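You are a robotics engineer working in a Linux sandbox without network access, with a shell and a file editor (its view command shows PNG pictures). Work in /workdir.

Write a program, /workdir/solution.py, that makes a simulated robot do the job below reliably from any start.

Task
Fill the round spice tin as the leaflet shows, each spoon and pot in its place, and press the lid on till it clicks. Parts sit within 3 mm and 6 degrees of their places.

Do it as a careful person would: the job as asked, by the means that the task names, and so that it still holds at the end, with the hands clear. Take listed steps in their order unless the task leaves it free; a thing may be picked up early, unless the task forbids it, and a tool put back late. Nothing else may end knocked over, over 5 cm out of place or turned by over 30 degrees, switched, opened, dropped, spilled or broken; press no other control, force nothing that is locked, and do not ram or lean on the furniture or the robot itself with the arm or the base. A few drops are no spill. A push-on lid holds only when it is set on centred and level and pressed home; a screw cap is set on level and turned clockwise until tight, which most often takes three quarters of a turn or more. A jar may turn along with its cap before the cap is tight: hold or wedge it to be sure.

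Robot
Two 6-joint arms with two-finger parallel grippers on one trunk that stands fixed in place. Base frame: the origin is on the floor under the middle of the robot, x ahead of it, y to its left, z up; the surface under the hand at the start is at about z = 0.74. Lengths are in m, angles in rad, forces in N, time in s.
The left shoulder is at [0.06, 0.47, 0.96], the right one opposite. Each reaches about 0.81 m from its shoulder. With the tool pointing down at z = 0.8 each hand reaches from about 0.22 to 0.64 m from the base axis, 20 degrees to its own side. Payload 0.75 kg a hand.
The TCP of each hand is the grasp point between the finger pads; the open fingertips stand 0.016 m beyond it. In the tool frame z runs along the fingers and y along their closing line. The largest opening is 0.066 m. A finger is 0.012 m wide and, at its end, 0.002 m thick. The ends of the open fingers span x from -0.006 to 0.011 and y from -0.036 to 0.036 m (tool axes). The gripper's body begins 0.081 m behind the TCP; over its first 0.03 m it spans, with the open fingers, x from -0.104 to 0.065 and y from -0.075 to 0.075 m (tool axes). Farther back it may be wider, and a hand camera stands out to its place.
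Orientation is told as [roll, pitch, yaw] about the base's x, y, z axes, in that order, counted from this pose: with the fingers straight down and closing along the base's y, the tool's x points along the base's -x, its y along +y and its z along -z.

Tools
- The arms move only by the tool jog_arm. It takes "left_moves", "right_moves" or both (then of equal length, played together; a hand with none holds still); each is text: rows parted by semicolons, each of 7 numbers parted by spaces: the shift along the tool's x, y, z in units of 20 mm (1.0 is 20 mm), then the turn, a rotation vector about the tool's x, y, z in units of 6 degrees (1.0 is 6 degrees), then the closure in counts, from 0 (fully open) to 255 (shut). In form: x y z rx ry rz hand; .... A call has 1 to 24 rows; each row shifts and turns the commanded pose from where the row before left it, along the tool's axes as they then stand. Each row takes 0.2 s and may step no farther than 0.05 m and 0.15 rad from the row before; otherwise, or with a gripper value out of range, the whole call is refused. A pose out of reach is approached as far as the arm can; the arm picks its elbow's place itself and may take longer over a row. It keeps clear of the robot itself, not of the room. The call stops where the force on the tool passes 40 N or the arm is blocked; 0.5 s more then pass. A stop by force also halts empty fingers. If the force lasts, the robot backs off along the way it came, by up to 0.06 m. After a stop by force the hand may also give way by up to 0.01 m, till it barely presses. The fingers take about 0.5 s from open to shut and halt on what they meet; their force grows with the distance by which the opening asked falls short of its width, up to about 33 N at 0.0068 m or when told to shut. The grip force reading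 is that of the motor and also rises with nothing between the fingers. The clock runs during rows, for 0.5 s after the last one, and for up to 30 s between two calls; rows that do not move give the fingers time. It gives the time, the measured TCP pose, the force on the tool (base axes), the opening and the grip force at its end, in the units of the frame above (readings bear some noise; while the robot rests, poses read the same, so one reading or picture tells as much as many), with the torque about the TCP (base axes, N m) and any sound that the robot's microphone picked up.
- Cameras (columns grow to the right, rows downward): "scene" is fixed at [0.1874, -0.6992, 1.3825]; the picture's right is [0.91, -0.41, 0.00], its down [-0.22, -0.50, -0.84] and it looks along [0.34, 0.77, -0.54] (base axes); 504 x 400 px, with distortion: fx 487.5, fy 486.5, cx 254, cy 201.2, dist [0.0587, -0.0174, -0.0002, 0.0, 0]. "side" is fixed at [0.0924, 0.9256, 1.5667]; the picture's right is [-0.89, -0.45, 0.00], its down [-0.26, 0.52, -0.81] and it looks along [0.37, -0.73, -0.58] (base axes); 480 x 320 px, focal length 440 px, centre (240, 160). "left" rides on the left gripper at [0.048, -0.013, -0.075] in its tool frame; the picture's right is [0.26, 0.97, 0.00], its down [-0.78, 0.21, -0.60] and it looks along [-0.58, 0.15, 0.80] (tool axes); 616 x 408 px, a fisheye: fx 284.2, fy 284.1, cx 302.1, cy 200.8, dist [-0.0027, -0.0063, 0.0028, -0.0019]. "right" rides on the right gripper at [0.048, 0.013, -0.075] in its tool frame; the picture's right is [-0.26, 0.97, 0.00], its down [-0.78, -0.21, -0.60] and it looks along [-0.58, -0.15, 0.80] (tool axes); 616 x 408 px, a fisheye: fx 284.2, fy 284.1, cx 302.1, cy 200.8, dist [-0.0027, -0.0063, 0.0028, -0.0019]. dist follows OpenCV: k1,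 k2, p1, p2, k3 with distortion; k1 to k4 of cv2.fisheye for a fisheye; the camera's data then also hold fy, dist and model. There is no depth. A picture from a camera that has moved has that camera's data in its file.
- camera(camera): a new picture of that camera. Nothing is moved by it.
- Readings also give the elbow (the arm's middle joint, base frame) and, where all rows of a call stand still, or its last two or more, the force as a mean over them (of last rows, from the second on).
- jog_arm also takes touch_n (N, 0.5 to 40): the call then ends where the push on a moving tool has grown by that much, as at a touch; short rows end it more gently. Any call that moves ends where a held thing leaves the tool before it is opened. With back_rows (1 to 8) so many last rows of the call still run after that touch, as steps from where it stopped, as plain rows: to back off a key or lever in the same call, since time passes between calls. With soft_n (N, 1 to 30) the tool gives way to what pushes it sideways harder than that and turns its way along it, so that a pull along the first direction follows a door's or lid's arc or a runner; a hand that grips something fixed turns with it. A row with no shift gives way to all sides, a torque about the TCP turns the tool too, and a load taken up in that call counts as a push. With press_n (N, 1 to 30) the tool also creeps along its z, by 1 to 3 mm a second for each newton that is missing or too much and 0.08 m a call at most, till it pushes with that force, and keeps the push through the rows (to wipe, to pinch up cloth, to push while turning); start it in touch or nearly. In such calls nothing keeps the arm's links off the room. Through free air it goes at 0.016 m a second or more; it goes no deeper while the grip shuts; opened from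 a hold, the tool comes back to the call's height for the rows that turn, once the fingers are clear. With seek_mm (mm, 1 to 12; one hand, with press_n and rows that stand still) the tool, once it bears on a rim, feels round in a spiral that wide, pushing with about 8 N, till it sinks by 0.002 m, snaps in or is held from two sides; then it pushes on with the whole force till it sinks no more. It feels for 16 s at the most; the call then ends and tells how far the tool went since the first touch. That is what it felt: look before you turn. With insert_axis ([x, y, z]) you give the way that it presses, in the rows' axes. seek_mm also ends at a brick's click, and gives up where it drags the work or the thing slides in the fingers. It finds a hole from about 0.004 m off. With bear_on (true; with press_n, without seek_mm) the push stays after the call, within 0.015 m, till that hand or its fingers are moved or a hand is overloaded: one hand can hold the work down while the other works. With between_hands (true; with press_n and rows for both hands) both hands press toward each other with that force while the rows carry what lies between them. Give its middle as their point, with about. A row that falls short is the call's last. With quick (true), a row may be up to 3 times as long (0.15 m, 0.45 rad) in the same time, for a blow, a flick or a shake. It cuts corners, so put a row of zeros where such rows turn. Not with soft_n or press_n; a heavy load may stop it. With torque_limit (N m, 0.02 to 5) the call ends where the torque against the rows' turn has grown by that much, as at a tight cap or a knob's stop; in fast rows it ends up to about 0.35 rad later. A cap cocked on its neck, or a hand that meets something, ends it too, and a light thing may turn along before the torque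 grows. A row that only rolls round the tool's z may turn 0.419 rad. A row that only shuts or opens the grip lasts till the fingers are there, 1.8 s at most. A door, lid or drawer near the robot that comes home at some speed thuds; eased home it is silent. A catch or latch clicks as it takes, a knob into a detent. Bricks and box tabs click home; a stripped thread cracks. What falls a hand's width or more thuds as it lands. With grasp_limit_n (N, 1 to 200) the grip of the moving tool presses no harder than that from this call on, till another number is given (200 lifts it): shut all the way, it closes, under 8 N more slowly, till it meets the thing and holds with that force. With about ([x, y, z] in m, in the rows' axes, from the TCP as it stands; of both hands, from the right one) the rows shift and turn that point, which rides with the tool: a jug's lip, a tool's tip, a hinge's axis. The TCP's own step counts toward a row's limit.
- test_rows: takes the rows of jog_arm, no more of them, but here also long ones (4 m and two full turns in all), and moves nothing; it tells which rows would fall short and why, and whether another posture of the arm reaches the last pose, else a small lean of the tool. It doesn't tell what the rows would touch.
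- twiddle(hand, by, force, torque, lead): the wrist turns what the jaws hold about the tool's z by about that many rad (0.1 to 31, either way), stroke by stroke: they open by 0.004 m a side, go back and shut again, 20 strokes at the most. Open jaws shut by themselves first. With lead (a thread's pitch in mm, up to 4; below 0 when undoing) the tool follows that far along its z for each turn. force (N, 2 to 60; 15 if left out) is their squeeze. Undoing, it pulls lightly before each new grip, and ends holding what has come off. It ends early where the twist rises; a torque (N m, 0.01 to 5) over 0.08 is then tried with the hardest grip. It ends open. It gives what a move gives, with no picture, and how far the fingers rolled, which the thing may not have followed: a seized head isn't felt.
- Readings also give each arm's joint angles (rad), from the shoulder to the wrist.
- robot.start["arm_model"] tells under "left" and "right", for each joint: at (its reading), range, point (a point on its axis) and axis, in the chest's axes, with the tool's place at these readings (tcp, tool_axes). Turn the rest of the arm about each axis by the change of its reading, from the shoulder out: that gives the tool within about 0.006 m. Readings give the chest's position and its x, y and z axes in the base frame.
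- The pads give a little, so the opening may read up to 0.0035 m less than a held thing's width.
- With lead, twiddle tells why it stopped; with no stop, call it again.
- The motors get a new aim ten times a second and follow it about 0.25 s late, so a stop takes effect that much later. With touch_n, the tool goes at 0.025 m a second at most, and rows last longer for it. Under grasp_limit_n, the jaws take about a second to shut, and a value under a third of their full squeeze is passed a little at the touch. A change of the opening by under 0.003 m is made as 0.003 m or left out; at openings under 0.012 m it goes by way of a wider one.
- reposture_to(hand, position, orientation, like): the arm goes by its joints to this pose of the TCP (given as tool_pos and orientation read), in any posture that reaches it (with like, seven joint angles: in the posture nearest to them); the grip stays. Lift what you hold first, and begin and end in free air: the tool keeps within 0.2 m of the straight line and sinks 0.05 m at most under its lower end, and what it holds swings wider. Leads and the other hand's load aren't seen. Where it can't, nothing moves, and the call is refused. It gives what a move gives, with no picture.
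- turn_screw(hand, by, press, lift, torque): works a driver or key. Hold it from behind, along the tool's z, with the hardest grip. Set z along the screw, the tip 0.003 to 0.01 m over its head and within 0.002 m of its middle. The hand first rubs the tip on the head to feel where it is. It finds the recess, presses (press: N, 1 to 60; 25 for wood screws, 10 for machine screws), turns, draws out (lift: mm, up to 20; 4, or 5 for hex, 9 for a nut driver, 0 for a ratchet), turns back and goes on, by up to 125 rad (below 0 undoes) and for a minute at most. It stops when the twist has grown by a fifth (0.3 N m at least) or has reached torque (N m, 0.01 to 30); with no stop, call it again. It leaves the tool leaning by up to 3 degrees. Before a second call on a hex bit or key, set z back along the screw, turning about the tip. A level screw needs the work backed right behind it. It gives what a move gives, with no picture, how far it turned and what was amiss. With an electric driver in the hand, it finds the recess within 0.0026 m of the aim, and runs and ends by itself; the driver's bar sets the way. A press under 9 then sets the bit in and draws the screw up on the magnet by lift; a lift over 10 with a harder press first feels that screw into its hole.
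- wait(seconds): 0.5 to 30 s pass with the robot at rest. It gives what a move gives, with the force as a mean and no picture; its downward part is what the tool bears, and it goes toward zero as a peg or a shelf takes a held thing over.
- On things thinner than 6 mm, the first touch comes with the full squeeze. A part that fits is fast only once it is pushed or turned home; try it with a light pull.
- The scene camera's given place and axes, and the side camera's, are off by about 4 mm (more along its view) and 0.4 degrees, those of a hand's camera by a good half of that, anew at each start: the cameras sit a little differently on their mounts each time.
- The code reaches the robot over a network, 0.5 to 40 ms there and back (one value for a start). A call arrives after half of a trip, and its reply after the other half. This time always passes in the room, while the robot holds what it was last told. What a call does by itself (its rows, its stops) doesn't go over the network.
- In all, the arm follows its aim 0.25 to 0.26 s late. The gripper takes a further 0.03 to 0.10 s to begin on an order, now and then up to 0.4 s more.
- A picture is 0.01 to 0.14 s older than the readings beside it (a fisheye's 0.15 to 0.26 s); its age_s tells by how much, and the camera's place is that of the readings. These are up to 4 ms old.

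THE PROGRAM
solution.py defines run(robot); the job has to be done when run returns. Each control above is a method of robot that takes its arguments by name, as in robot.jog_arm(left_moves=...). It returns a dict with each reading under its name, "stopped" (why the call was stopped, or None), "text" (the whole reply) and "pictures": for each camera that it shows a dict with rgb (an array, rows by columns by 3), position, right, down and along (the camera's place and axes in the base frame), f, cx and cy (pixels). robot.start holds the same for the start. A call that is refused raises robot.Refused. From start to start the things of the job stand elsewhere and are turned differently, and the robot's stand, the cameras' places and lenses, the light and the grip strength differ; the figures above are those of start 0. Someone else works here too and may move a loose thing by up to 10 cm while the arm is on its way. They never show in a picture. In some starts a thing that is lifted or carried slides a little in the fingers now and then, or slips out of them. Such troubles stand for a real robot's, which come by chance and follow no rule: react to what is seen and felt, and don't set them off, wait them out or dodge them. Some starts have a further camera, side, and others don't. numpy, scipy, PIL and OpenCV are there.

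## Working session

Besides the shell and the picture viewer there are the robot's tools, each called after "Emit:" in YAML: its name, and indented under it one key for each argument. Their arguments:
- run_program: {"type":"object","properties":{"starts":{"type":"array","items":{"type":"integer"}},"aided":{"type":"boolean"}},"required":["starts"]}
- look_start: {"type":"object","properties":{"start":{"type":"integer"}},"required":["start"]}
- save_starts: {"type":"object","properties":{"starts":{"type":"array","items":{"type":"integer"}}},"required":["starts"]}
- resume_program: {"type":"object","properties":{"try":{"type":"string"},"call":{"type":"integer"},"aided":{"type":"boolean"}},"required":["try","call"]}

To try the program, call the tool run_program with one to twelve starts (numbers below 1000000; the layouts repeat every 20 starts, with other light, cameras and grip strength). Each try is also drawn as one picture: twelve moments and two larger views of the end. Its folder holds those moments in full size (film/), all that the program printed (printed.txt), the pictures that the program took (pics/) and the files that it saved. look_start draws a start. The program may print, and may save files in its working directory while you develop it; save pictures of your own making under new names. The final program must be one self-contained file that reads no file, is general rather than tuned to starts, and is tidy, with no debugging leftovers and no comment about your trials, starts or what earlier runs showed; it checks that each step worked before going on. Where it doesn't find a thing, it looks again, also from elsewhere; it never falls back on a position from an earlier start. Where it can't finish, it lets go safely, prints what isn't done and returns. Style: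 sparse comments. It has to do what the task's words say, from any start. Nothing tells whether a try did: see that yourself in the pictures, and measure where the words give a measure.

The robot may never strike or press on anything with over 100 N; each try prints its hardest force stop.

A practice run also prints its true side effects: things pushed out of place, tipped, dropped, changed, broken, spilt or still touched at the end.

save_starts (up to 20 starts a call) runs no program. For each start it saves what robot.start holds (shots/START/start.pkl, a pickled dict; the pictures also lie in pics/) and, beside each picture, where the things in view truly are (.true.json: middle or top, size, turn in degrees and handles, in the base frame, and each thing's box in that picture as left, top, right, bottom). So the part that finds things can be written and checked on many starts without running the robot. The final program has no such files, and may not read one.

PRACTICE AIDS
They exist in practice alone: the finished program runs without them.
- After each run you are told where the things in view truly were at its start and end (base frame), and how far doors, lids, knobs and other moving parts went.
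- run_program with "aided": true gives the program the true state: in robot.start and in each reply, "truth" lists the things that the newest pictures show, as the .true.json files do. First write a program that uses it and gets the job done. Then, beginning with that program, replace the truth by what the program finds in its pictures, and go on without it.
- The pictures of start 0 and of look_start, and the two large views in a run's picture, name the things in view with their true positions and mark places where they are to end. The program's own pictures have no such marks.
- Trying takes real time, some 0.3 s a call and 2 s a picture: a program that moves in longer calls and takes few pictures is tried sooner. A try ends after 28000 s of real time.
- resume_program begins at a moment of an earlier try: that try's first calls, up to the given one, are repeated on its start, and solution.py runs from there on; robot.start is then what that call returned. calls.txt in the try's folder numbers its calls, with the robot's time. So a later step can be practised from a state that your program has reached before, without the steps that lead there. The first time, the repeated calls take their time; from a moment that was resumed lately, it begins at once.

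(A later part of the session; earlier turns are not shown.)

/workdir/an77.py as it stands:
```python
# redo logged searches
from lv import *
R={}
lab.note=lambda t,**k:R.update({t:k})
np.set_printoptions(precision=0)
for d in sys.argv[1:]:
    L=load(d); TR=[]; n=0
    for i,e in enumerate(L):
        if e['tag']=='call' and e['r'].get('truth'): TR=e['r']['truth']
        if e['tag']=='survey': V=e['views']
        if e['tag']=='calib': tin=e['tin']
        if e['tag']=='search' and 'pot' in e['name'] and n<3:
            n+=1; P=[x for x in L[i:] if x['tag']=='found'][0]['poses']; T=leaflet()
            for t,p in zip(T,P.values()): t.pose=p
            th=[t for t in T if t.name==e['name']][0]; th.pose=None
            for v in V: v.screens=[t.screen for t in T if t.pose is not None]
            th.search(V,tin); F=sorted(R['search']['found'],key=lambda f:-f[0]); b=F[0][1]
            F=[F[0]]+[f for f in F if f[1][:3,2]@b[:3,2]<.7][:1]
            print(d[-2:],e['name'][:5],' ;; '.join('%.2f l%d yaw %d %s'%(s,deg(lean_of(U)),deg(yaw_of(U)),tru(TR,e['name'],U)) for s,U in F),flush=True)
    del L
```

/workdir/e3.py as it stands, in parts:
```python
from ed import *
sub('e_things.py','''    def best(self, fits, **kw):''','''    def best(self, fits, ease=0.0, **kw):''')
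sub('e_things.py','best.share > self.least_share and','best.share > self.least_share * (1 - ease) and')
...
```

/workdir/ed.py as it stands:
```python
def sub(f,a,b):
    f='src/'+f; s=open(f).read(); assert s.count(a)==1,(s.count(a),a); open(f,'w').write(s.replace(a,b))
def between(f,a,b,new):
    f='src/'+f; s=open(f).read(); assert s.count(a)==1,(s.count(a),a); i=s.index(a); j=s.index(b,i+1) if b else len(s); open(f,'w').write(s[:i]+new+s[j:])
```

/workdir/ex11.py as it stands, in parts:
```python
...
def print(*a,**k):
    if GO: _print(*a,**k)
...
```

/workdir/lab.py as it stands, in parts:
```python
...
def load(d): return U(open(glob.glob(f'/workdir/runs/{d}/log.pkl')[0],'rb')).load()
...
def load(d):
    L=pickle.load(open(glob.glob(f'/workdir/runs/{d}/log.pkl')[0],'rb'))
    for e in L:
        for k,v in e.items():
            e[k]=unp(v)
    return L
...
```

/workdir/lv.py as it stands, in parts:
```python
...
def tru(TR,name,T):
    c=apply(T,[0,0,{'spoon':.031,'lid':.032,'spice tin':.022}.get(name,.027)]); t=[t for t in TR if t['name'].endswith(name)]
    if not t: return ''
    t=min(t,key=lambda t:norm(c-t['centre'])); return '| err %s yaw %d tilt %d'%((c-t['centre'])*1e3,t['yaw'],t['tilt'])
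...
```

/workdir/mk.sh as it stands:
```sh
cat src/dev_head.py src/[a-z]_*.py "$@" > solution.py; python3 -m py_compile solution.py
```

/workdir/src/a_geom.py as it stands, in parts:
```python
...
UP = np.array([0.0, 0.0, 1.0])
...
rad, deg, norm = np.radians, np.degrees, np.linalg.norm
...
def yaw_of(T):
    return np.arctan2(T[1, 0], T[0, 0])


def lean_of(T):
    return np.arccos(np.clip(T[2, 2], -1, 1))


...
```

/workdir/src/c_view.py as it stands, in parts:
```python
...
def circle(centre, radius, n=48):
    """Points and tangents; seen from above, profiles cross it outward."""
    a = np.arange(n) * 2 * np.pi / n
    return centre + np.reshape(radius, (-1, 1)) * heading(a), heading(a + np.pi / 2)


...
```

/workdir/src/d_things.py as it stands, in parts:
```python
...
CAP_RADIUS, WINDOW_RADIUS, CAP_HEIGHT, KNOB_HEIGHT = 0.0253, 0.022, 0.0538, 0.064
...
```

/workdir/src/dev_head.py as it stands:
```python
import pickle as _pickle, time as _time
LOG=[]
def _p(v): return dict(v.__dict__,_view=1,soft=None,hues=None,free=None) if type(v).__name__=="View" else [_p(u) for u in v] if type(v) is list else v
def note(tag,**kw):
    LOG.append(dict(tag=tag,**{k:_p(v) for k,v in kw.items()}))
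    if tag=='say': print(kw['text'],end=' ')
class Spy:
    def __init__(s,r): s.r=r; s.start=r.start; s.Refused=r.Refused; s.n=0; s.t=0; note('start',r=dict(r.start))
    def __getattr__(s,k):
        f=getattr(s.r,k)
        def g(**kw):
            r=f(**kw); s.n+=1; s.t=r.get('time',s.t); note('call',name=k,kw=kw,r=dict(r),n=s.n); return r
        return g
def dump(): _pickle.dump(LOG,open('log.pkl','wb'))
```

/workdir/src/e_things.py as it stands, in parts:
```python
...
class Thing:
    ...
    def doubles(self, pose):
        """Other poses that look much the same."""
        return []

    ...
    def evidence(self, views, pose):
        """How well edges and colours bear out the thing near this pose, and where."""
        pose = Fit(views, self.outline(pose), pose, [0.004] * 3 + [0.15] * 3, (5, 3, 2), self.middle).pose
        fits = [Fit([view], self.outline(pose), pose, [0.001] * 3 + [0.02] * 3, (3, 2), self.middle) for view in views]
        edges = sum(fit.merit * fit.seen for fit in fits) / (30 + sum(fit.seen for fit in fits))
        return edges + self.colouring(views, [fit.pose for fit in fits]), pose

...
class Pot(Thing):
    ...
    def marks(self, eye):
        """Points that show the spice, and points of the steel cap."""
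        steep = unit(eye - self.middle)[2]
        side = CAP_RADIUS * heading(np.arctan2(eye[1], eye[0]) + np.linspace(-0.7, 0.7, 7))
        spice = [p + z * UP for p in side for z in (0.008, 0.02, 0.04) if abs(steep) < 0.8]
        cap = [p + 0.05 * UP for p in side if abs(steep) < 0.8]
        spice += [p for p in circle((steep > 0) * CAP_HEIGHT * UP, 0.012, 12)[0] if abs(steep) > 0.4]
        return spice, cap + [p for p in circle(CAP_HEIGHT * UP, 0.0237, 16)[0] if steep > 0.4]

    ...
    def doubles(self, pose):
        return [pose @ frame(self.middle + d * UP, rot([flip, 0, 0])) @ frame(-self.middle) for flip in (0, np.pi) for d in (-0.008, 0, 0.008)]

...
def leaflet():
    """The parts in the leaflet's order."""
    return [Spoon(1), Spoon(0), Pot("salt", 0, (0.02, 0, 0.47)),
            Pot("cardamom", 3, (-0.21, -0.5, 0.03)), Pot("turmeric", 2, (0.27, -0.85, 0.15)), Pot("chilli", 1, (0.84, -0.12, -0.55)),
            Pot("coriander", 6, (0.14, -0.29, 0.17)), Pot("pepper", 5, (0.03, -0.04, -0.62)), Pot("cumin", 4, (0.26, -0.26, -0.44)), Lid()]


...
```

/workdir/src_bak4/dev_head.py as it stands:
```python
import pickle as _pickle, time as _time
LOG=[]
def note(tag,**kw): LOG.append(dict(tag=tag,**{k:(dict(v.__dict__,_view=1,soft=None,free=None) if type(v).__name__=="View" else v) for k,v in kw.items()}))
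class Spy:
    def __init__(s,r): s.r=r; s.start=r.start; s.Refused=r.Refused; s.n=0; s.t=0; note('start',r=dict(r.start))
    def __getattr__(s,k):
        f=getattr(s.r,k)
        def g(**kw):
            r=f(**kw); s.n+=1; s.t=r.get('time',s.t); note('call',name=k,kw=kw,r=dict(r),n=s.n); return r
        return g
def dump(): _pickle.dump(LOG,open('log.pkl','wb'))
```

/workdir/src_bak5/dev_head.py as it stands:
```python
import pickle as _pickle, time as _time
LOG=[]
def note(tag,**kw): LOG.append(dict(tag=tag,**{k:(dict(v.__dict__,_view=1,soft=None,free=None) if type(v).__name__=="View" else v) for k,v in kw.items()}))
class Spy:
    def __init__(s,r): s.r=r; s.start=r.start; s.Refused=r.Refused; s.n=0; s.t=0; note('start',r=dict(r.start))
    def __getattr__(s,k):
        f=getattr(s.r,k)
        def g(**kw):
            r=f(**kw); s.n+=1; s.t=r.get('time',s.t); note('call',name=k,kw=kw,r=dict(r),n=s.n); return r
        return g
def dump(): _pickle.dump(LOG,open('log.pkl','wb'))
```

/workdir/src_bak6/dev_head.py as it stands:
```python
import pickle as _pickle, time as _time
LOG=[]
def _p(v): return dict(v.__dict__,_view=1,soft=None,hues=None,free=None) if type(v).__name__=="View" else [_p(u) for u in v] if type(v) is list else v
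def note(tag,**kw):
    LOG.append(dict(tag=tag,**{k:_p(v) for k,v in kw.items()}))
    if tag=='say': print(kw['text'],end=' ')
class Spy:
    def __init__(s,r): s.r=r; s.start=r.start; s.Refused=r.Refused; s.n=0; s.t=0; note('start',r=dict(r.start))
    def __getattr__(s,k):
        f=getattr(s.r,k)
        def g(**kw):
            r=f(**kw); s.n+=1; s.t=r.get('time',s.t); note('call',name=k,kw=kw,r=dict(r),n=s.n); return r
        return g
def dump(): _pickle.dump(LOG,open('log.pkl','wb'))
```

```bash
cd /workdir && cat > an82.py <<'E'
# flip margins in close views
from lv import *
np.set_printoptions(precision=0)
for d in sys.argv[1:]:
    L=load(d); TR=[]; n=0; after=False
    for i,e in enumerate(L):
        if e['tag']=='call' and e['r'].get('truth'): TR=e['r']['truth']
        if e['tag']=='search' and 'pot' in e['name']: after=2
        if e['tag']=='fit' and 'pot' in e['name'] and e['n']<20 and (lean_of(e['guess'])>.3 or after) and n<8:
            after=max(after-1,0); n+=1
            th=[t for t in leaflet() if t.name==e['name']][0]; v=e['v']
            F=sorted((th.evidence([v],T) for T in th.doubles(e['T'])),key=lambda f:-f[0]); b=F[0][1]
            F=[F[0]]+[f for f in F if f[1][:3,2]@b[:3,2]<.7][:1]
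            print(d[-2:],i,e['name'][:5],'%.2f'%e['share'],' ;; '.join('%.2f l%d yaw %d %s'%(s,deg(lean_of(U)),deg(yaw_of(U)),tru(TR,e['name'],U)) for s,U in F),flush=True)
    del L
E
python3 an82.py 027_start54 027_start50 027_start53
```

```text
54 552 salt  0.51 0.46 l90 yaw 119 | err [1. 4. 0.] yaw 120 tilt 90 ;; 0.39 l90 yaw 120 | err [6. 7. 0.] yaw 120 tilt 90
54 557 salt  0.57 0.40 l89 yaw 119 | err [ 1.  3. -0.] yaw 119 tilt 90 ;; 0.33 l90 yaw 119 | err [ 7.  7. -0.] yaw 119 tilt 90
54 625 salt  0.81 0.61 l88 yaw -60 | err [-2.  4. -1.] yaw 120 tilt 90 ;; 0.60 l92 yaw -61 | err [ 4.  7. -1.] yaw 120 tilt 90
54 633 salt  0.68 0.54 l89 yaw -60 | err [ 5.  7. -2.] yaw 120 tilt 90 ;; 0.49 l88 yaw -59 | err [-2.  5. -1.] yaw 120 tilt 90
54 693 salt  0.77 0.60 l89 yaw -60 | err [-2.  4. -1.] yaw 120 tilt 90 ;; 0.58 l91 yaw -60 | err [ 4.  7. -1.] yaw 120 tilt 90
54 699 salt  0.70 0.55 l89 yaw -60 | err [ 5.  7. -2.] yaw 120 tilt 90 ;; 0.52 l89 yaw -60 | err [-1.  4. -1.] yaw 120 tilt 90
54 759 salt  0.80 0.62 l89 yaw -60 | err [-2.  4. -1.] yaw 120 tilt 90 ;; 0.60 l91 yaw -60 | err [ 5.  7. -1.] yaw 120 tilt 90
54 767 salt  0.70 0.60 l90 yaw -60 | err [ 5.  7. -2.] yaw 120 tilt 90 ;; 0.52 l89 yaw -59 | err [-2.  4. -1.] yaw 120 tilt 90
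50 607 turme 0.86 0.76 l1 yaw 89 | err [4. 2. 1.] yaw 95 tilt 0 ;; 0.49 l178 yaw 89 | err [4. 2. 2.] yaw 95 tilt 0
50 613 turme 0.77 0.61 l0 yaw 89 | err [4. 1. 1.] yaw 95 tilt 0 ;; 0.38 l179 yaw 89 | err [ 4.  2. -5.] yaw 95 tilt 0
50 807 coria 0.65 0.54 l88 yaw 47 | err [ 5.  1. -0.] yaw 49 tilt 89 ;; 0.43 l95 yaw 47 | err [-0.  6. -0.] yaw 49 tilt 89
50 812 coria 0.62 0.42 l86 yaw 47 | err [4. 2. 1.] yaw 49 tilt 89 ;; 0.21 l93 yaw 48 | err [-2.  7.  1.] yaw 49 tilt 89
50 1010 cumin 0.79 0.76 l0 yaw 89 | err [ 2.  2. -2.] yaw 66 tilt 0 ;; 0.45 l176 yaw 89 | err [ 2.  2. -4.] yaw 66 tilt 0
50 1015 cumin 0.66 0.56 l0 yaw 89 | err [ 1.  2. -1.] yaw 66 tilt 0 ;; 0.34 l178 yaw 89 | err [ 2.  2. -1.] yaw 66 tilt 0
53 565 chill 0.74 0.62 l24 yaw -139 | err [ 1. -5. -0.] yaw -56 tilt 25 ;; 0.44 l154 yaw -139 | err [ 0. -4.  0.] yaw -56 tilt 25
53 571 chill 0.75 0.60 l24 yaw -139 | err [ 1. -5.  1.] yaw -56 tilt 25 ;; 0.41 l155 yaw -139 | err [ 0. -4.  1.] yaw -56 tilt 25
53 752 coria 0.69 0.62 l24 yaw -160 | err [ 1. -5. -0.] yaw -137 tilt 25 ;; 0.58 l157 yaw -160 | err [ 1. -4.  1.] yaw -137 tilt 25
53 757 coria 0.74 0.64 l24 yaw -160 | err [ 1. -5.  0.] yaw -137 tilt 25 ;; 0.42 l156 yaw -160 | err [ 2. -7. -7.] yaw -137 tilt 25
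53 900 peppe 0.76 0.74 l0 yaw 90 | err [ 2. -5. -1.] yaw 71 tilt 0 ;; 0.57 l178 yaw 90 | err [ 1. -5.  1.] yaw 71 tilt 0
53 905 peppe 0.75 0.67 l0 yaw 90 | err [ 2. -5. -0.] yaw 71 tilt 0 ;; 0.34 l176 yaw 90 | err [ 2. -5. -2.] yaw 71 tilt 0
```

```bash
cd /workdir && python3 lv.py 027_start54 p 552 557 625 633 693 699
```

```text
(no output)
```

View /workdir/v/a.png

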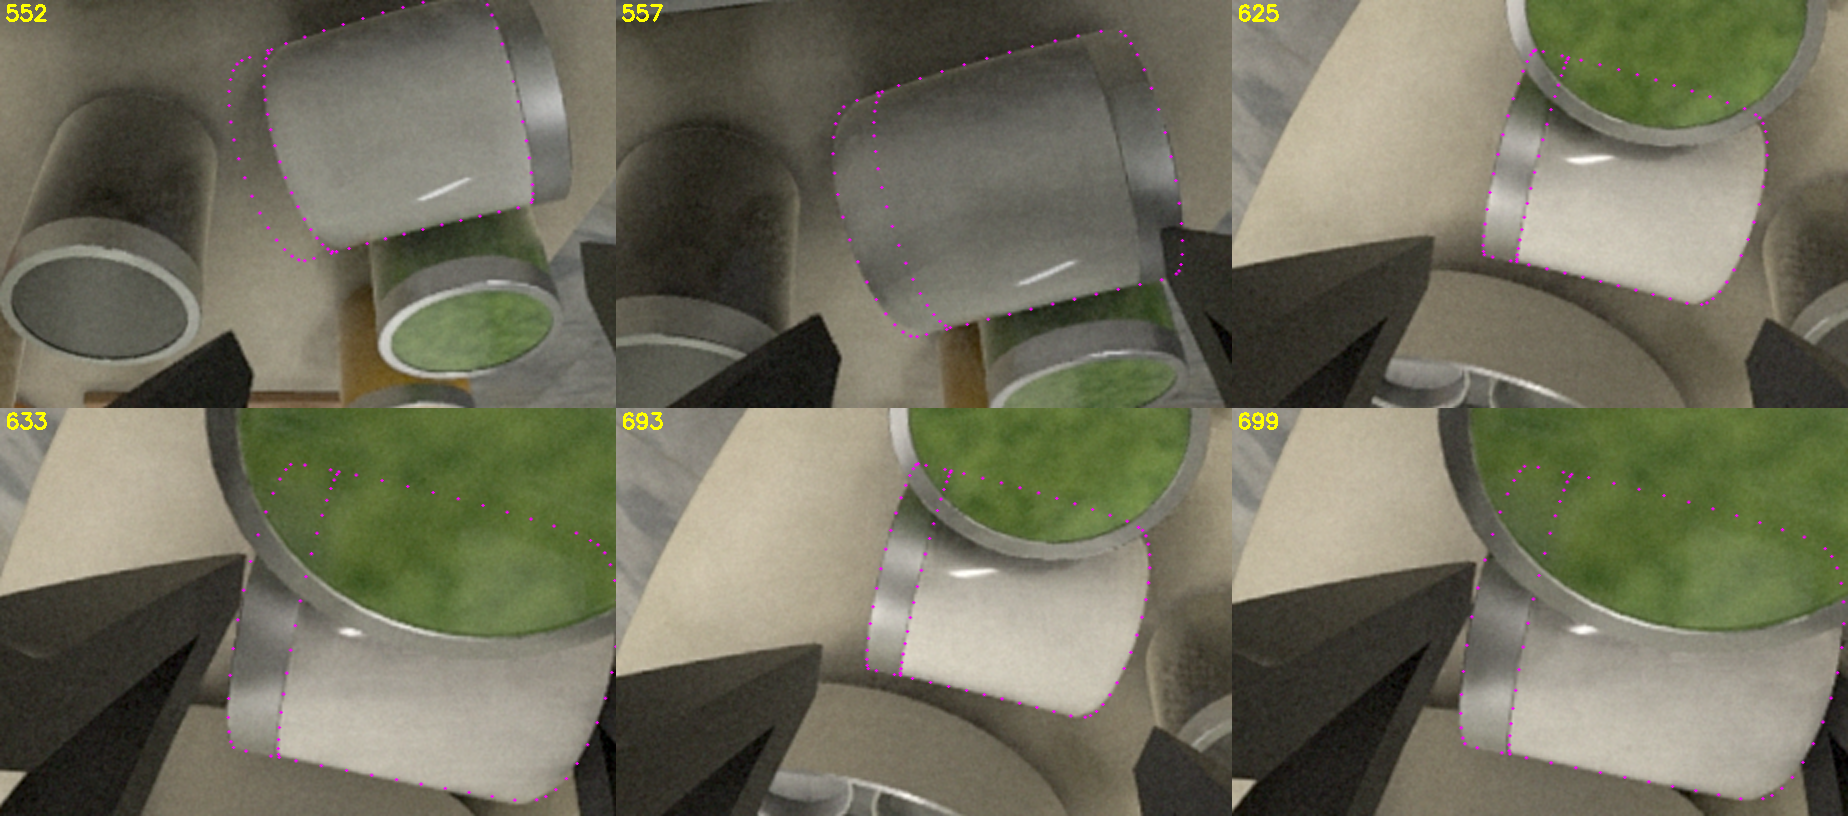

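```bash
cd /workdir && python3 - <<'E'
from ed import *
sub('e_things.py','''        """Points that show the spice, and points of the steel cap."""''','''        """Points that show the spice, and points of the steel cap unless the spice is as grey as that."""''')
sub('e_things.py','''        return spice, cap + [p for p in circle(CAP_HEIGHT * UP, 0.0237, 16)[0] if steep > 0.4]''','''        cap += [p for p in circle(CAP_HEIGHT * UP, 0.0237, 16)[0] if steep > 0.4]
        return spice, cap if norm(self.tint[:2]) > 0.15 else []''')
E
cat an72.py; (python3 an82.py 027_start54; python3 an77.py 027_start54 027_start53) & python3 an72.py pot > v/o1.txt; wait; cat v/o1.txt
```

```text
from fl import *
import lab,time
R={}
lab.note=lambda t,**k:R.update({t:k})
for c in cases(sys.argv[1]):
    t0=time.time(); th=c['thing']; th.search(c['V'],c['tin']); F=sorted(R['search']['found'],key=lambda f:-f[0]); m={'spoon':.031,'lid':.032}.get(c['name'],.027)*UP
    b=F[0][1]; F=[F[0]]+[f for f in F if norm(f[1][:3,3]-b[:3,3])>.02 and norm(apply(f[1],m)-apply(b,m))<.02][:1]+[f for f in F if norm(apply(f[1],m)-apply(b,m))>.02][:1]
    print(c['id'],c['name'][:5],c['tilt'],'%ds'%(time.time()-t0),' | '.join('%.2f d%d l%d %s'%(s,1e3*norm(apply(T,m)-c['c']),deg(lean_of(T)),'%+.1f'%T[2,1] if not th.round else '') for s,T in F),flush=True)
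54 552 salt  0.51 0.47 l90 yaw 119 | err [1. 4. 0.] yaw 120 tilt 90 ;; 0.35 l90 yaw 121 | err [-0.  3.  1.] yaw 120 tilt 90
54 557 salt  0.57 0.35 l89 yaw 119 | err [ 1.  3. -0.] yaw 119 tilt 90 ;; 0.29 l90 yaw 119 | err [ 7.  7. -0.] yaw 119 tilt 90
54 625 salt  0.81 0.66 l88 yaw -60 | err [-2.  4. -1.] yaw 120 tilt 90 ;; 0.56 l92 yaw -61 | err [-3.  3. -1.] yaw 120 tilt 90
54 633 salt  0.68 0.49 l89 yaw -60 | err [ 5.  7. -2.] yaw 120 tilt 90 ;; 0.49 l88 yaw -59 | err [-2.  5. -1.] yaw 120 tilt 90
54 693 salt  0.77 0.65 l89 yaw -60 | err [-2.  4. -1.] yaw 120 tilt 90 ;; 0.52 l91 yaw -60 | err [ 4.  7. -1.] yaw 120 tilt 90
54 699 salt  0.70 0.53 l89 yaw -60 | err [-1.  4. -1.] yaw 120 tilt 90 ;; 0.49 l89 yaw -60 | err [ 5.  7. -2.] yaw 120 tilt 90
54 759 salt  0.80 0.67 l89 yaw -60 | err [-2.  4. -1.] yaw 120 tilt 90 ;; 0.57 l91 yaw -61 | err [-2.  3. -1.] yaw 120 tilt 90
54 767 salt  0.70 0.55 l89 yaw -59 | err [-2.  4. -1.] yaw 120 tilt 90 ;; 0.54 l90 yaw -60 | err [ 5.  7. -2.] yaw 120 tilt 90
54 salt  0.71 l91 yaw -61 | err [ 0.  4. -1.] yaw 120 tilt 90 ;; 0.57 l93 yaw 120 | err [ 6.  7. -2.] yaw 120 tilt 90
54 salt  0.73 l92 yaw -60 | err [ 1.  4. -1.] yaw 120 tilt 90 ;; 0.57 l90 yaw -59 | err [-0.  3. -1.] yaw 120 tilt 90
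54 salt  0.74 l91 yaw -60 | err [ 0.  4. -0.] yaw 120 tilt 90 ;; 0.57 l89 yaw -59 | err [-0.  3. -1.] yaw 120 tilt 90
53 chill 0.70 l24 yaw -139 | err [ 1. -5. -1.] yaw -56 tilt 25 ;; 0.57 l155 yaw -139 | err [ 0. -4.  2.] yaw -56 tilt 25
53 coria 0.75 l24 yaw -163 | err [ 0. -5. -1.] yaw -137 tilt 25 ;; 0.68 l154 yaw -167 | err [ 0. -4.  2.] yaw -137 tilt 25
53 peppe 0.62 l1 yaw 0 | err [ 2. -5. -0.] yaw 71 tilt 0 ;; 0.54 l172 yaw -51 | err [ 3. -6. -1.] yaw 71 tilt 0
40/1 turme 107 8s 0.74 d0 l107  | 0.54 d6 l77  | 0.32 d417 l34 
40/2 chill 107 5s 0.73 d0 l108  | 0.65 d6 l76  | 0.18 d113 l3 
40/3 coria 0 21s 0.76 d1 l0  | 0.72 d2 l178  | 0.44 d450 l29 
41/1 salt  34 23s 0.65 d2 l32  | 0.57 d2 l147  | 0.48 d366 l37 
42/1 carda 0 5s 0.68 d1 l2  | 0.56 d3 l179 
42/2 turme 90 5s 0.56 d1 l91  | 0.31 d2 l91  | 0.18 d186 l7 
42/3 chill 0 4s 0.53 d1 l0  | 0.52 d4 l178  | 0.21 d191 l8 
45/1 carda 0 5s 0.72 d1 l0  | 0.62 d2 l179 
45/2 turme 72 8s 0.73 d1 l72  | 0.58 d7 l112  | 0.23 d60 l59 
45/3 chill 0 4s 0.58 d2 l3  | 0.52 d2 l175  | 0.26 d209 l4 
46/1 salt  72 21s 0.78 d1 l72  | 0.61 d2 l107  | 0.55 d170 l119 
46/2 carda 0 5s 0.77 d1 l0  | 0.56 d1 l179  | 0.19 d148 l12 
46/3 turme 63 5s 0.74 d1 l62  | 0.57 d4 l116  | 0.19 d113 l4 
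47/1 turme 180 21s 0.52 d1 l177  | 0.29 d2 l5  | 0.42 d235 l177 
47/2 chill 0 5s 0.61 d2 l0  | 0.51 d5 l178  | 0.20 d214 l14 
47/3 coria 0 23s 0.76 d1 l1  | 0.67 d1 l179  | 0.45 d286 l141 
48/1 peppe 0 25s 0.60 d4 l9  | 0.42 d4 l172  | 0.53 d135 l162 
48/2 cumin 0 23s 0.64 d2 l3  | 0.58 d3 l172  | 0.47 d158 l135 
49/1 turme 0 6s 0.60 d2 l0  | 0.50 d2 l177 
49/2 chill 0 5s 0.63 d1 l0  | 0.50 d3 l177  | 0.19 d98 l12 
49/3 coria 90 24s 0.67 d1 l90  | 0.58 d4 l95  | 0.41 d418 l140 
```

```bash
cd /workdir && sed -i 's/^SPOON,POTS,LID=.*/SPOON,POTS,LID=1,0,0/' ex10.py && sh mk.sh ex10.py && rm -rf runs/030* runs/031*
```

```text
(no output)
```

Emit:
run_program:
  starts: [58,59,60,61,62]
  aided: true

```text
start 58: the program ran to its end; ended at 1852 s after 1147 calls; force stops 0; side effects: none; picture: runs/032_start58/film.png
truly, at the start (base frame, m): spice tin middle [0.404, -0.118, 0.762], turned -100.0 degrees; salt pot middle [0.399, 0.13, 0.767], turned 69.0 degrees; chilli pot middle [0.502, 0.039, 0.767], turned 88.0 degrees; turmeric pot middle [0.314, 0.143, 0.767], turned 114.0 degrees; cardamom pot middle [0.313, 0.051, 0.767], turned 82.0 degrees; cumin pot middle [0.552, 0.137, 0.767], turned 90.0 degrees; pepper pot middle [0.421, 0.05, 0.767], turned 105.0 degrees; coriander pot middle [0.485, 0.125, 0.767], turned 90.0 degrees; spice spoon middle [0.674, 0.121, 0.779], turned -107.0 degrees; spice spoon middle [0.654, 0.054, 0.779], turned -107.0 degrees; spice tin lid middle [0.647, -0.11, 0.772], turned 90.0 degrees; mister pump middle [0.409, 0.215, 0.817], turned -90.0 degrees; mister cap middle [0.33, 0.225, 0.765], turned 90.0 degrees; spray button middle [0.33, 0.288, 0.756], turned -90.0 degrees; mister collar middle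 [0.41, 0.28, 0.76], turned 90.0 degrees; mister board middle [0.375, 0.3, 0.786], turned -90.0 degrees
truly, at the end (base frame, m): spice tin middle [0.411, -0.12, 0.762], turned -98.0 degrees; salt pot middle [0.412, -0.121, 0.771], turned 140.0 degrees; chilli pot middle [0.402, -0.185, 0.771], turned -125.0 degrees; turmeric pot middle [0.461, -0.161, 0.771], turned -36.0 degrees; cardamom pot middle [0.472, -0.096, 0.771], turned -4.0 degrees; cumin pot middle [0.42, -0.057, 0.771], turned -48.0 degrees; pepper pot middle [0.361, -0.08, 0.771], turned 96.0 degrees; coriander pot middle [0.352, -0.145, 0.771], turned -94.0 degrees; spice spoon middle [0.363, -0.181, 0.775], turned -100.0 degrees; spice spoon middle [0.334, -0.11, 0.775], turned -98.0 degrees; spice tin lid middle [0.411, -0.12, 0.806], turned 21.0 degrees; mister pump middle [0.409, 0.215, 0.817], turned -90.0 degrees; mister bottle middle [0.39, 0.362, 0.81], turned -90.0 degrees; kulfi cone middle [0.426, -0.319, 0.764], turned -90.0 degrees; cone lid middle [0.317, -0.33, 0.75], turned 90.0 degrees; spray button middle [0.33, 0.288, 0.756], turned -90.0 degrees
sp- sp- sp- sp+ ! left arm was stopped: stopped in row 4 (left hand): held thing left to ! spoon slip sp- sp- sp- sp- sp- sp+ ! left arm did not come to its place ! tin was not found ! tin was not found sa+ ca+ tu+ ch- ch+ co- co+ pe+ cu+ li+ The tin is filled and its lid has clicked home.

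start 59: the program ran to its end; ended at 1312 s after 678 calls; force stops 0; side effects: none; picture: runs/032_start59/film.png
truly, at the start (base frame, m): spice tin middle [0.429, -0.121, 0.762], turned -89.0 degrees; salt pot middle [0.405, 0.125, 0.767], turned 99.0 degrees; chilli pot middle [0.473, 0.039, 0.767], turned 87.0 degrees; turmeric pot middle [0.334, 0.138, 0.767], turned 82.0 degrees; cardamom pot middle [0.327, 0.052, 0.767], turned 91.0 degrees; cumin pot middle [0.559, 0.141, 0.767], turned 95.0 degrees; pepper pot middle [0.402, 0.045, 0.767], turned 90.0 degrees; coriander pot middle [0.482, 0.121, 0.767], turned 87.0 degrees; spice spoon middle [0.656, 0.149, 0.779], turned -106.0 degrees; spice spoon middle [0.637, 0.082, 0.779], turned -106.0 degrees; spice tin lid middle [0.649, -0.115, 0.772], turned 90.0 degrees; mister pump middle [0.409, 0.215, 0.817], turned -90.0 degrees; mister cap middle [0.33, 0.225, 0.765], turned 90.0 degrees; spray button middle [0.33, 0.288, 0.756], turned -90.0 degrees; mister collar middle [0.41, 0.28, 0.76], turned 90.0 degrees; mister bottle middle [0.39, 0.362, 0.81], turned -90.0 degrees
truly, at the end (base frame, m): spice tin middle [0.448, -0.134, 0.762], turned -96.0 degrees; salt pot middle [0.405, 0.125, 0.767], turned 99.0 degrees; chilli pot middle [0.473, 0.039, 0.767], turned 87.0 degrees; turmeric pot middle [0.334, 0.138, 0.767], turned 82.0 degrees; cardamom pot middle [0.327, 0.052, 0.767], turned 91.0 degrees; cumin pot middle [0.559, 0.141, 0.767], turned 95.0 degrees; pepper pot middle [0.402, 0.045, 0.767], turned 90.0 degrees; coriander pot middle [0.482, 0.121, 0.767], turned 87.0 degrees; spice spoon middle [0.385, -0.112, 0.758], turned 89.0 degrees; spice spoon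 middle [0.403, -0.196, 0.775], turned -92.0 degrees; spice tin lid middle [0.65, -0.115, 0.772], turned 90.0 degrees; mister pump middle [0.409, 0.215, 0.817], turned -90.0 degrees; mister bottle middle [0.39, 0.362, 0.81], turned -90.0 degrees; spray button middle [0.33, 0.288, 0.756], turned -90.0 degrees; cone lid middle [0.317, -0.33, 0.75], turned 90.0 degrees; mister cap middle [0.33, 0.225, 0.765], turned 90.0 degrees
! spoon slip sp- sp- sp- sp+ ! right arm was stopped: stopped in row 4 (right hand): held thing left  ! right arm was stopped: stopped in row 3 (right hand): held thing left  ! right arm was stopped: stopped in row 3 (right hand): held thing left  ! right arm was stopped: stopped in row 8 (right hand): held thing left  ! spoon was not gripped ! spoon is not where it was ! spoon is not where it was Not done: spoon is not in its place; salt pot is not in its place; car

start 60: the program ran to its end; ended at 1702 s after 854 calls; force stops 0; side effects: none; picture: runs/032_start60/film.png
truly, at the start (base frame, m): spice tin middle [0.422, -0.116, 0.762], turned -85.0 degrees; salt pot middle [0.403, 0.117, 0.767], turned 82.0 degrees; chilli pot middle [0.502, 0.047, 0.767], turned 90.0 degrees; turmeric pot middle [0.304, 0.123, 0.767], turned 108.0 degrees; cardamom pot middle [0.294, 0.043, 0.767], turned 87.0 degrees; cumin pot middle [0.556, 0.143, 0.767], turned 91.0 degrees; pepper pot middle [0.403, 0.04, 0.767], turned 110.0 degrees; coriander pot middle [0.486, 0.147, 0.767], turned 85.0 degrees; spice spoon middle [0.65, 0.121, 0.779], turned -86.0 degrees; spice spoon middle [0.655, 0.051, 0.779], turned -86.0 degrees; spice tin lid middle [0.668, -0.134, 0.772], turned 91.0 degrees; mister pump middle [0.409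, 0.215, 0.817], turned -90.0 degrees; kulfi cone middle [0.426, -0.319, 0.764], turned -90.0 degrees; cone lid middle [0.317, -0.33, 0.75], turned 90.0 degrees; cone rest middle [0.425, -0.355, 0.746], turned -90.0 degrees; kulfi cone middle [0.426, -0.391, 0.764], turned -90.0 degrees
truly, at the end (base frame, m): spice tin middle [0.421, -0.116, 0.762], turned -86.0 degrees; salt pot middle [0.403, 0.117, 0.767], turned 82.0 degrees; chilli pot middle [0.502, 0.047, 0.767], turned 90.0 degrees; turmeric pot middle [0.304, 0.123, 0.767], turned 108.0 degrees; cardamom pot middle [0.295, 0.045, 0.767], turned 87.0 degrees; cumin pot middle [0.556, 0.143, 0.767], turned 91.0 degrees; pepper pot middle [0.403, 0.04, 0.767], turned 110.0 degrees; coriander pot middle [0.486, 0.147, 0.767], turned 85.0 degrees; spice spoon middle [0.387, -0.186, 0.775], turned -88.0 degrees; spice spoon middle [0.342, -0.008, 0.744], turned 114.0 degrees; spice tin lid middle [0.668, -0.134, 0.772], turned 91.0 degrees; mister pump middle [0.409, 0.215, 0.817], turned -90.0 degrees; mister bottle middle [0.39, 0.362, 0.81], turned -90.0 degrees; spray button middle [0.33, 0.288, 0.756], turned -90.0 degrees; mister cap middle [0.33, 0.225, 0.765], turned 90.0 degrees; cone lid middle [0.317, -0.33, 0.75], turned 90.0 degrees
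! left hand had too few views of tin sp- sp+ ! spoon slip sp- sp- sp- ! spoon was not gripped ! spoon is not where it was sp- ! spoon was not gripped ! spoon is not where it was ! spoon is not where it was ! spoon is not where it was ! spoon is not where it was sp- ! left arm was stopped: out of reach ! left arm was stopped: out of reach ! left arm was stopped: out of reach ! left arm was stopped: out of reach Not done: spoon is not in its place; salt pot is not in its place; car

start 61: the program ran to its end; ended at 951 s after 549 calls; force stops 0; side effects: none; picture: runs/032_start61/film.png
truly, at the start (base frame, m): spice tin middle [0.382, -0.123, 0.762], turned -84.0 degrees; salt pot middle [0.406, 0.135, 0.767], turned 104.0 degrees; chilli pot middle [0.508, 0.047, 0.767], turned 98.0 degrees; turmeric pot middle [0.325, 0.135, 0.767], turned 92.0 degrees; cardamom pot middle [0.295, 0.039, 0.767], turned 85.0 degrees; cumin pot middle [0.561, 0.144, 0.767], turned 100.0 degrees; pepper pot middle [0.425, 0.031, 0.767], turned 83.0 degrees; coriander pot middle [0.487, 0.131, 0.767], turned 92.0 degrees; spice spoon middle [0.683, 0.135, 0.779], turned -87.0 degrees; spice spoon middle [0.686, 0.065, 0.779], turned -87.0 degrees; spice tin lid middle [0.621, -0.108, 0.772], turned 87.0 degrees; mister pump middle [0.409, 0.215, 0.817], turned -90.0 degrees; mister cap middle [0.33, 0.225, 0.765], turned 90.0 degrees; mister collar middle [0.41, 0.28, 0.76], turned 90.0 degrees; spray button middle [0.33, 0.288, 0.756], turned -90.0 degrees; mister bottle middle [0.39, 0.362, 0.81], turned -90.0 degrees
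truly, at the end (base frame, m): spice tin middle [0.383, -0.123, 0.762], turned -84.0 degrees; salt pot middle [0.406, 0.135, 0.767], turned 104.0 degrees; chilli pot middle [0.508, 0.047, 0.767], turned 98.0 degrees; turmeric pot middle [0.325, 0.135, 0.767], turned 92.0 degrees; cardamom pot middle [0.293, 0.041, 0.767], turned 85.0 degrees; cumin pot middle [0.561, 0.144, 0.767], turned 100.0 degrees; pepper pot middle [0.426, 0.031, 0.767], turned 83.0 degrees; coriander pot middle [0.487, 0.131, 0.767], turned 92.0 degrees; spice spoon middle [0.352, -0.194, 0.775], turned -85.0 degrees; spice spoon middle [0.361, 0.039, 0.744], turned -171.0 degrees; spice tin lid middle [0.621, -0.108, 0.772], turned 87.0 degrees; mister pump middle [0.409, 0.215, 0.817], turned -90.0 degrees; mister bottle middle [0.39, 0.362, 0.81], turned -90.0 degrees; spray button middle [0.33, 0.288, 0.756], turned -90.0 degrees; kulfi cone middle [0.426, -0.319, 0.764], turned -90.0 degrees; cone lid middle [0.317, -0.33, 0.75], turned 90.0 degrees
sp+ ! spoon slip sp- sp- sp- sp- sp- sp- sp- sp- sp- sp- sp- sp- sp- sp- sp- sp- Not done: spoon is not in its place; salt pot is not in its place; car

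start 62: the program ran to its end; ended at 1277 s after 744 calls; force stops 0; side effects: none; picture: runs/032_start62/film.png
truly, at the start (base frame, m): spice tin middle [0.398, -0.123, 0.762], turned -90.0 degrees; salt pot middle [0.413, 0.125, 0.767], turned 88.0 degrees; chilli pot middle [0.499, 0.033, 0.767], turned 98.0 degrees; turmeric pot middle [0.34, 0.147, 0.767], turned 82.0 degrees; cardamom pot middle [0.297, 0.067, 0.767], turned 90.0 degrees; cumin pot middle [0.564, 0.149, 0.767], turned 98.0 degrees; pepper pot middle [0.379, 0.042, 0.767], turned 87.0 degrees; coriander pot middle [0.483, 0.142, 0.767], turned 99.0 degrees; spice spoon middle [0.644, 0.15, 0.779], turned -81.0 degrees; spice spoon middle [0.655, 0.081, 0.779], turned -81.0 degrees; spice tin lid middle [0.63, -0.128, 0.772], turned 86.0 degrees; mister pump middle [0.409, 0.215, 0.817], turned -90.0 degrees; mister cap middle [0.33, 0.225, 0.765], turned 90.0 degrees; kulfi cone middle [0.426, -0.319, 0.764], turned -90.0 degrees; spray button middle [0.33, 0.288, 0.756], turned -90.0 degrees; mister collar middle [0.41, 0.28, 0.76], turned 90.0 degrees
truly, at the end (base frame, m): spice tin middle [0.398, -0.126, 0.762], turned -92.0 degrees; salt pot middle [0.398, -0.125, 0.771], turned -7.0 degrees; chilli pot middle [0.396, -0.191, 0.771], turned -65.0 degrees; turmeric pot middle [0.452, -0.16, 0.771], turned -68.0 degrees; cardamom pot middle [0.454, -0.095, 0.771], turned -38.0 degrees; cumin pot middle [0.4, -0.062, 0.771], turned 37.0 degrees; pepper pot middle [0.342, -0.093, 0.771], turned 123.0 degrees; coriander pot middle [0.34, -0.156, 0.771], turned -59.0 degrees; spice spoon middle [0.357, -0.193, 0.775], turned -92.0 degrees; spice spoon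 middle [0.321, -0.124, 0.775], turned -90.0 degrees; spice tin lid middle [0.398, -0.126, 0.806], turned 47.0 degrees; mister pump middle [0.409, 0.215, 0.817], turned -90.0 degrees; mister bottle middle [0.39, 0.362, 0.81], turned -90.0 degrees; cone lid middle [0.317, -0.33, 0.75], turned 90.0 degrees; kulfi cone middle [0.426, -0.319, 0.764], turned -90.0 degrees; spray button middle [0.33, 0.288, 0.756], turned -90.0 degrees
! spoon slip sp- sp+ sp+ sa+ ca+ tu+ ! tin is not where it was ch+ co- co+ ! pepper pot is not where it was pe+ cu+ li+ The tin is filled and its lid has clicked home.
```

```bash
cd /workdir && for s in 58 59 60 61 62; do python3 lv.py 032_start$s t > v/t$s.txt; done; for s in 61 59; do echo == $s; awk '/DROP/{p=1} p' v/t$s.txt | grep -v "fit lid\| tin 0\|n16 .*748" | cut -c1-165 | head -48; done
```

```text
== 61
274 # 200 MSG DROP spoon 5
275 # 200 MSG the spoon has slipped out
327 # 238 SEARCH spoon 0.78 [ 427.  -110.7  765. ] yaw 108 lean 108.8 | err [-3.  1. -1.] yaw 109 tilt 109
329 # 238 PLAN relay right merit -32.3 tilt 0 az 50 -> 140 tilt -8
336 # 244 fit spoon 0.50/36 n7 [ 426.5 -110.6  764.7] yaw 109 lean 111.1 d [-2.  -2.5 -0.3] | err [-3.1  1.4 -2.4] yaw 109 tilt 109
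342 # 249 fit spoon 0.66/40 n7 [ 427.4 -109.6  764.9] yaw 110 lean 109.9 d [3.9 0.9 0.2] | err [-2.2  1.  -1.6] yaw 109 tilt 109
346 # 252 gripped 0.0174
355 # 259 PLAN relay left merit -29.4 tilt 16 az -40 -> -40 tilt 16
362 # 265 fit spoon 0.59/51 n7 [342.1  69.8 744.6] yaw -161 lean 96.1 d [-10.7   2.2  -0.4] | err [-2.1  0.5 -2.7] yaw -165 tilt 88
368 # 270 fit spoon 0.79/23 n7 [340.9  71.9 745.1] yaw -165 lean 90.2 d [-2.7  4.8  0.5] | err [-5.1  2.   1. ] yaw -165 tilt 88
371 # 272 gripped 0.018
380 # 279 PLAN relay left merit -29.3 tilt 8 az -40 -> -40 tilt 8
384 # 282 fit spoon 0.62/53 n7 [346.7  71.1 745. ] yaw -166 lean 91.9 d [ 3.1  3.  -0. ] | err [-3.7  2.  -0. ] yaw -168 tilt 88
389 # 286 fit spoon 0.70/61 n7 [346.2  70.8 745.3] yaw -167 lean 90.9 d [ 2.5 -0.2  0.3] | err [-4.7  1.7  0.7] yaw -168 tilt 88
393 # 289 gripped 0.0178
403 # 297 PLAN relay left merit -29.4 tilt 16 az -40 -> -40 tilt 16
407 # 300 fit spoon 0.56/48 n7 [349.4  70.8 745. ] yaw -167 lean 91.7 d [-0.5 -2.3  0. ] | err [-3.6  1.7  0.1] yaw -169 tilt 88
413 # 305 fit spoon 0.68/47 n7 [348.4  70.8 745.2] yaw -167 lean 91.1 d [-4.  -0.   0.2] | err [-4.8  1.6  0.6] yaw -169 tilt 88
419 # 310 gripped 0.0178
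428 # 317 PLAN relay left merit -29.3 tilt 8 az -40 -> -40 tilt 8
432 # 320 fit spoon 0.64/54 n7 [348.9  71.5 744.9] yaw -168 lean 92.1 d [ 4.1  0.6 -0.1] | err [-3.7  2.2 -0.2] yaw -170 tilt 88
440 # 327 fit spoon 0.67/58 n7 [348.1  71.1 745.2] yaw -169 lean 90.9 d [-2.3 -3.   0.3] | err [-4.9  1.7  0.7] yaw -170 tilt 88
443 # 329 gripped 0.0178
452 # 336 PLAN relay left merit -29.4 tilt 16 az -40 -> -40 tilt 16
456 # 339 fit spoon 0.68/59 n7 [351.7  72.1 745. ] yaw -170 lean 91.7 d [-2.5  0.7  0. ] | err [-3.8  1.6  0.1] yaw -172 tilt 88
462 # 344 fit spoon 0.74/49 n7 [350.9  71.8 745.3] yaw -170 lean 91.3 d [-2.3 -2.9  0.3] | err [-4.8  1.3  0.7] yaw -172 tilt 88
465 # 346 gripped 0.0178
474 # 353 PLAN relay left merit -29.4 tilt 16 az -40 -> -40 tilt 16
478 # 356 fit spoon 0.63/54 n7 [352.4  70.5 745. ] yaw -172 lean 91.4 d [ 4.1  0.3 -0. ] | err [-3.2  1.8  0.2] yaw -174 tilt 88
485 # 362 fit spoon 0.64/35 n7 [351.6  70.1 745.1] yaw -172 lean 91.4 d [0.7 2.3 0.1] | err [-3.8  1.5  0.3] yaw -174 tilt 88
489 # 365 gripped 0.0178
498 # 372 PLAN relay left merit -29.4 tilt 16 az -40 -> -40 tilt 16
502 # 375 fit spoon 0.67/58 n7 [352.3  73.9 744.8] yaw -170 lean 92.7 d [-2.8 -0.5 -0.2] | err [-3.3  1.4 -0.7] yaw -173 tilt 88
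510 # 382 fit spoon 0.72/51 n7 [351.3  74.4 745.2] yaw -171 lean 91.1 d [ 0.6 -2.1  0.4] | err [-4.6  1.9  0.6] yaw -173 tilt 88
516 # 387 gripped 0.0178
526 # 395 PLAN relay left merit -29.4 tilt 16 az -40 -> -40 tilt 16
530 # 398 fit spoon 0.67/58 n7 [353.   72.2 744.8] yaw -171 lean 92.4 d [ 2.2  3.1 -0.2] | err [-3.5  1.6 -0.5] yaw -174 tilt 88
536 # 403 fit spoon 0.79/52 n7 [351.9  72.5 745.1] yaw -172 lean 90.8 d [1.9 0.3 0.2] | err [-4.9  1.8  0.6] yaw -174 tilt 88
541 # 407 gripped 0.0178
551 # 415 PLAN relay left merit -29.3 tilt 8 az -40 -> -40 tilt 8
555 # 418 fit spoon 0.67/57 n7 [353.2  72.9 744.7] yaw -172 lean 93.8 d [ 2.4 -1.4 -0.3] | err [-2.6  1.2 -1.4] yaw -175 tilt 88
560 # 422 fit spoon 0.73/63 n7 [352.2  74.  745.1] yaw -175 lean 88.4 d [-4.   1.1  0.5] | err [-4.9  2.1  2. ] yaw -175 tilt 88
565 # 426 gripped 0.0178
574 # 433 PLAN relay left merit -29.7 tilt 16 az -50 -> -50 tilt 16
578 # 436 fit spoon 0.60/51 n7 [354.9  70.3 745. ] yaw -173 lean 91.7 d [-2.2 -0.4 -0. ] | err [-3.3  1.6  0.1] yaw -175 tilt 88
583 # 440 fit spoon 0.73/63 n7 [354.3  70.9 745.4] yaw -174 lean 90.7 d [2.4 0.6 0.5] | err [-4.2  2.1  1. ] yaw -175 tilt 88
586 # 442 gripped 0.018
595 # 449 PLAN relay left merit -29.7 tilt 16 az -50 -> -50 tilt 16
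== 59
176 # 128 MSG DROP spoon 5
177 # 128 MSG the spoon has slipped out
222 # 166 fit spoon 0.81/44 n16 [635.8  85.9 747.9] yaw -102 lean 2.7 d [-0.2 -0.5 -0.1] | err [ 0.5  5.2 -0.1] yaw -106 tilt 0
223 # 166 fit spoon 0.79/45 n16 [636.1  87.9 747.9] yaw -108 lean 0.4 d [ 1.3  0.3 -0.1] | err [-0.1  5.9 -0.1] yaw -106 tilt 0
232 # 166 SEARCH spoon 0.87 [508.7 -73.9 747.2] yaw 95 lean 78.0 | err [ 1.4  5.  -1.3] yaw -86 tilt 76
234 # 166 PLAN spoon left merit -9.6 tilt 56 az 2 -> -74 tilt 56
248 # 177 gripped 0.0151
249 # 177 MSG turn 270 merit -7.2 az -68
264 # 188 fit spoon 0.64/56 n10 [ 398.5 -192.4  779.8] yaw -178 lean 5.3 d [ 3.  -3.7  3.1] | err [ 4.3  5.4 -0.3] yaw -176 tilt 2
275 # 196 fit spoon 0.45/20 n5 [ 395.6 -188.2  755.8] yaw -178 lean 4.3 d [-1.7  3.8 -0.4] | err [ 4.   5.5 -0.3] yaw -176 tilt 3
276 # 196 down [-1.2  2.  11.9] lean 4.4
296 # 212 fit spoon 0.59/88 n8 [ 394.6 -185.5  743.7] yaw -178 lean 1.0 d [ 0.3 -0.5  0.6] | err [ 4.2  3.8 -0.3] yaw -177 tilt 0
297 # 212 SITS spoon [-0.1 -0.2  0.6] [ -0.   -1.  -89.5]
299 # 212 PLAN square 50 right merit -13.5 tilt 0 az 50 -> 50 tilt 0
304 # 215 fit spoon 0.54/25 n8 [ 394.1 -185.5  743.6] yaw -178 lean 0.5 d [-0. -0. -0.] | err [ 4.1  3.8 -0.4] yaw -177 tilt 0
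305 # 215 SITS spoon [ 0.   0.3 -0. ] [ -0.3  -0.2 -89.4]
312 # 220 fit spoon 0.51/26 n8 [ 393.8 -185.9  744.5] yaw -178 lean 0.7 d [-0.  -0.4  0.4] | err [3.6 3.5 0.5] yaw -177 tilt 0
313 # 220 SITS spoon [-0.2  0.   0.4] [ -0.4  -0.5 -88.9]
318 # 224 gripped 0.007
319 # 224 MSG miss [0.2 0. ]
335 # 236 fit spoon 0.60/85 n8 [ 392.5 -183.3  743.9] yaw -132 lean 0.3 d [-0.2  0.2  1. ] | err [ 3.7  4.8 -0.1] yaw -131 tilt 0
336 # 236 SITS spoon [-0.1  0.3  1. ] [ -0.3   0.2 -42.5]
338 # 236 PLAN square 50 right merit -13.7 tilt 0 az 91 -> 91 tilt 0
343 # 239 fit spoon 0.52/24 n8 [ 392.6 -183.9  743.3] yaw -133 lean 0.9 d [ 0.1  0.  -0. ] | err [ 3.8  4.5 -0.7] yaw -131 tilt 0
344 # 239 SITS spoon [ 0.2  0.5 -0. ] [ -1.2  -0.  -43.5]
350 # 243 fit spoon 0.47/24 n8 [ 392.3 -184.2  744.2] yaw -131 lean 0.7 d [-0.1  0.1 -0. ] | err [3.6 4.1 0.2] yaw -131 tilt 0
351 # 243 SITS spoon [ 0.2  0.4 -0. ] [ -0.7   0.4 -41.7]
355 # 246 gripped 0.0078
356 # 246 MSG miss [-1.5 -0.6]
377 # 263 fit spoon 0.71/92 n8 [ 392.2 -184.   744.1] yaw -92 lean 4.9 d [ 0.2 -0.3  1.1] | err [2.6 3.9 0. ] yaw -92 tilt 6
378 # 263 SITS spoon [-1.1 -2.   1. ] [ 4.  -2.9 -2.3]
380 # 263 PLAN square 50 right merit -13.7 tilt 0 az 91 -> 91 tilt 0
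385 # 266 fit spoon 0.59/23 n8 [ 391.9 -183.9  742.7] yaw -103 lean 5.3 d [-0.2 -0.4 -0. ] | err [ 1.8  4.2 -1.4] yaw -92 tilt 6
386 # 266 SITS spoon [-1.9 -1.8 -0.2] [  3.5  -3.4 -13.4]
392 # 270 fit spoon 0.57/24 n8 [ 391.9 -184.4  744.1] yaw -91 lean 4.1 d [ 0.2 -0.3 -0.2] | err [2.5 3.8 0.1] yaw -92 tilt 6
393 # 270 SITS spoon [-0.9 -1.7 -0.3] [ 3.2 -2.4 -1.3]
396 # 272 gripped 0.0078
397 # 272 MSG miss [-0.   3.1]
416 # 287 fit spoon 0.69/92 n8 [ 390.6 -183.5  743.6] yaw -88 lean 0.5 d [0.  0.1 0.9] | err [ 2.6  3.8 -0.4] yaw -89 tilt 0
417 # 287 SITS spoon [-0.   0.3  0.9] [-0.6 -0.   2. ]
419 # 287 PLAN spoon right merit -10.2 tilt -30 az -177 -> 160 tilt 48
424 # 291 fit spoon 0.66/57 n7 [507.  -74.5 747.4] yaw 95 lean 79.0 d [-2.5  0.7  0.1] | err [ 0.6  5.  -1.7] yaw -87 tilt 76
431 # 297 fit spoon 0.67/58 n7 [507.4 -74.6 747.7] yaw 95 lean 80.2 d [-1.1 -2.7  0.3] | err [ 0.9  5.1 -2.1] yaw -87 tilt 76
439 # 304 gripped 0.0174
440 # 304 MSG turn 150 merit -3.3 az 152
441 # 305 jog_arm right 551.9 stopped in row 4 (right hand): the held thing left the tool; the commanded pose is now the measured one [450.4 -87.9 786.1] [-0.2 -1.6 
442 # 305 MSG the right arm was stopped: stopped in row 4 (right hand): the held thing left the tool; the commanded pose is now the measured one
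494 # 343 SEARCH spoon 0.85 [ 517.1 -108.5  748.3] yaw -122 lean 76.2 | err [1.  7.5 0.7] yaw -120 tilt 76
```

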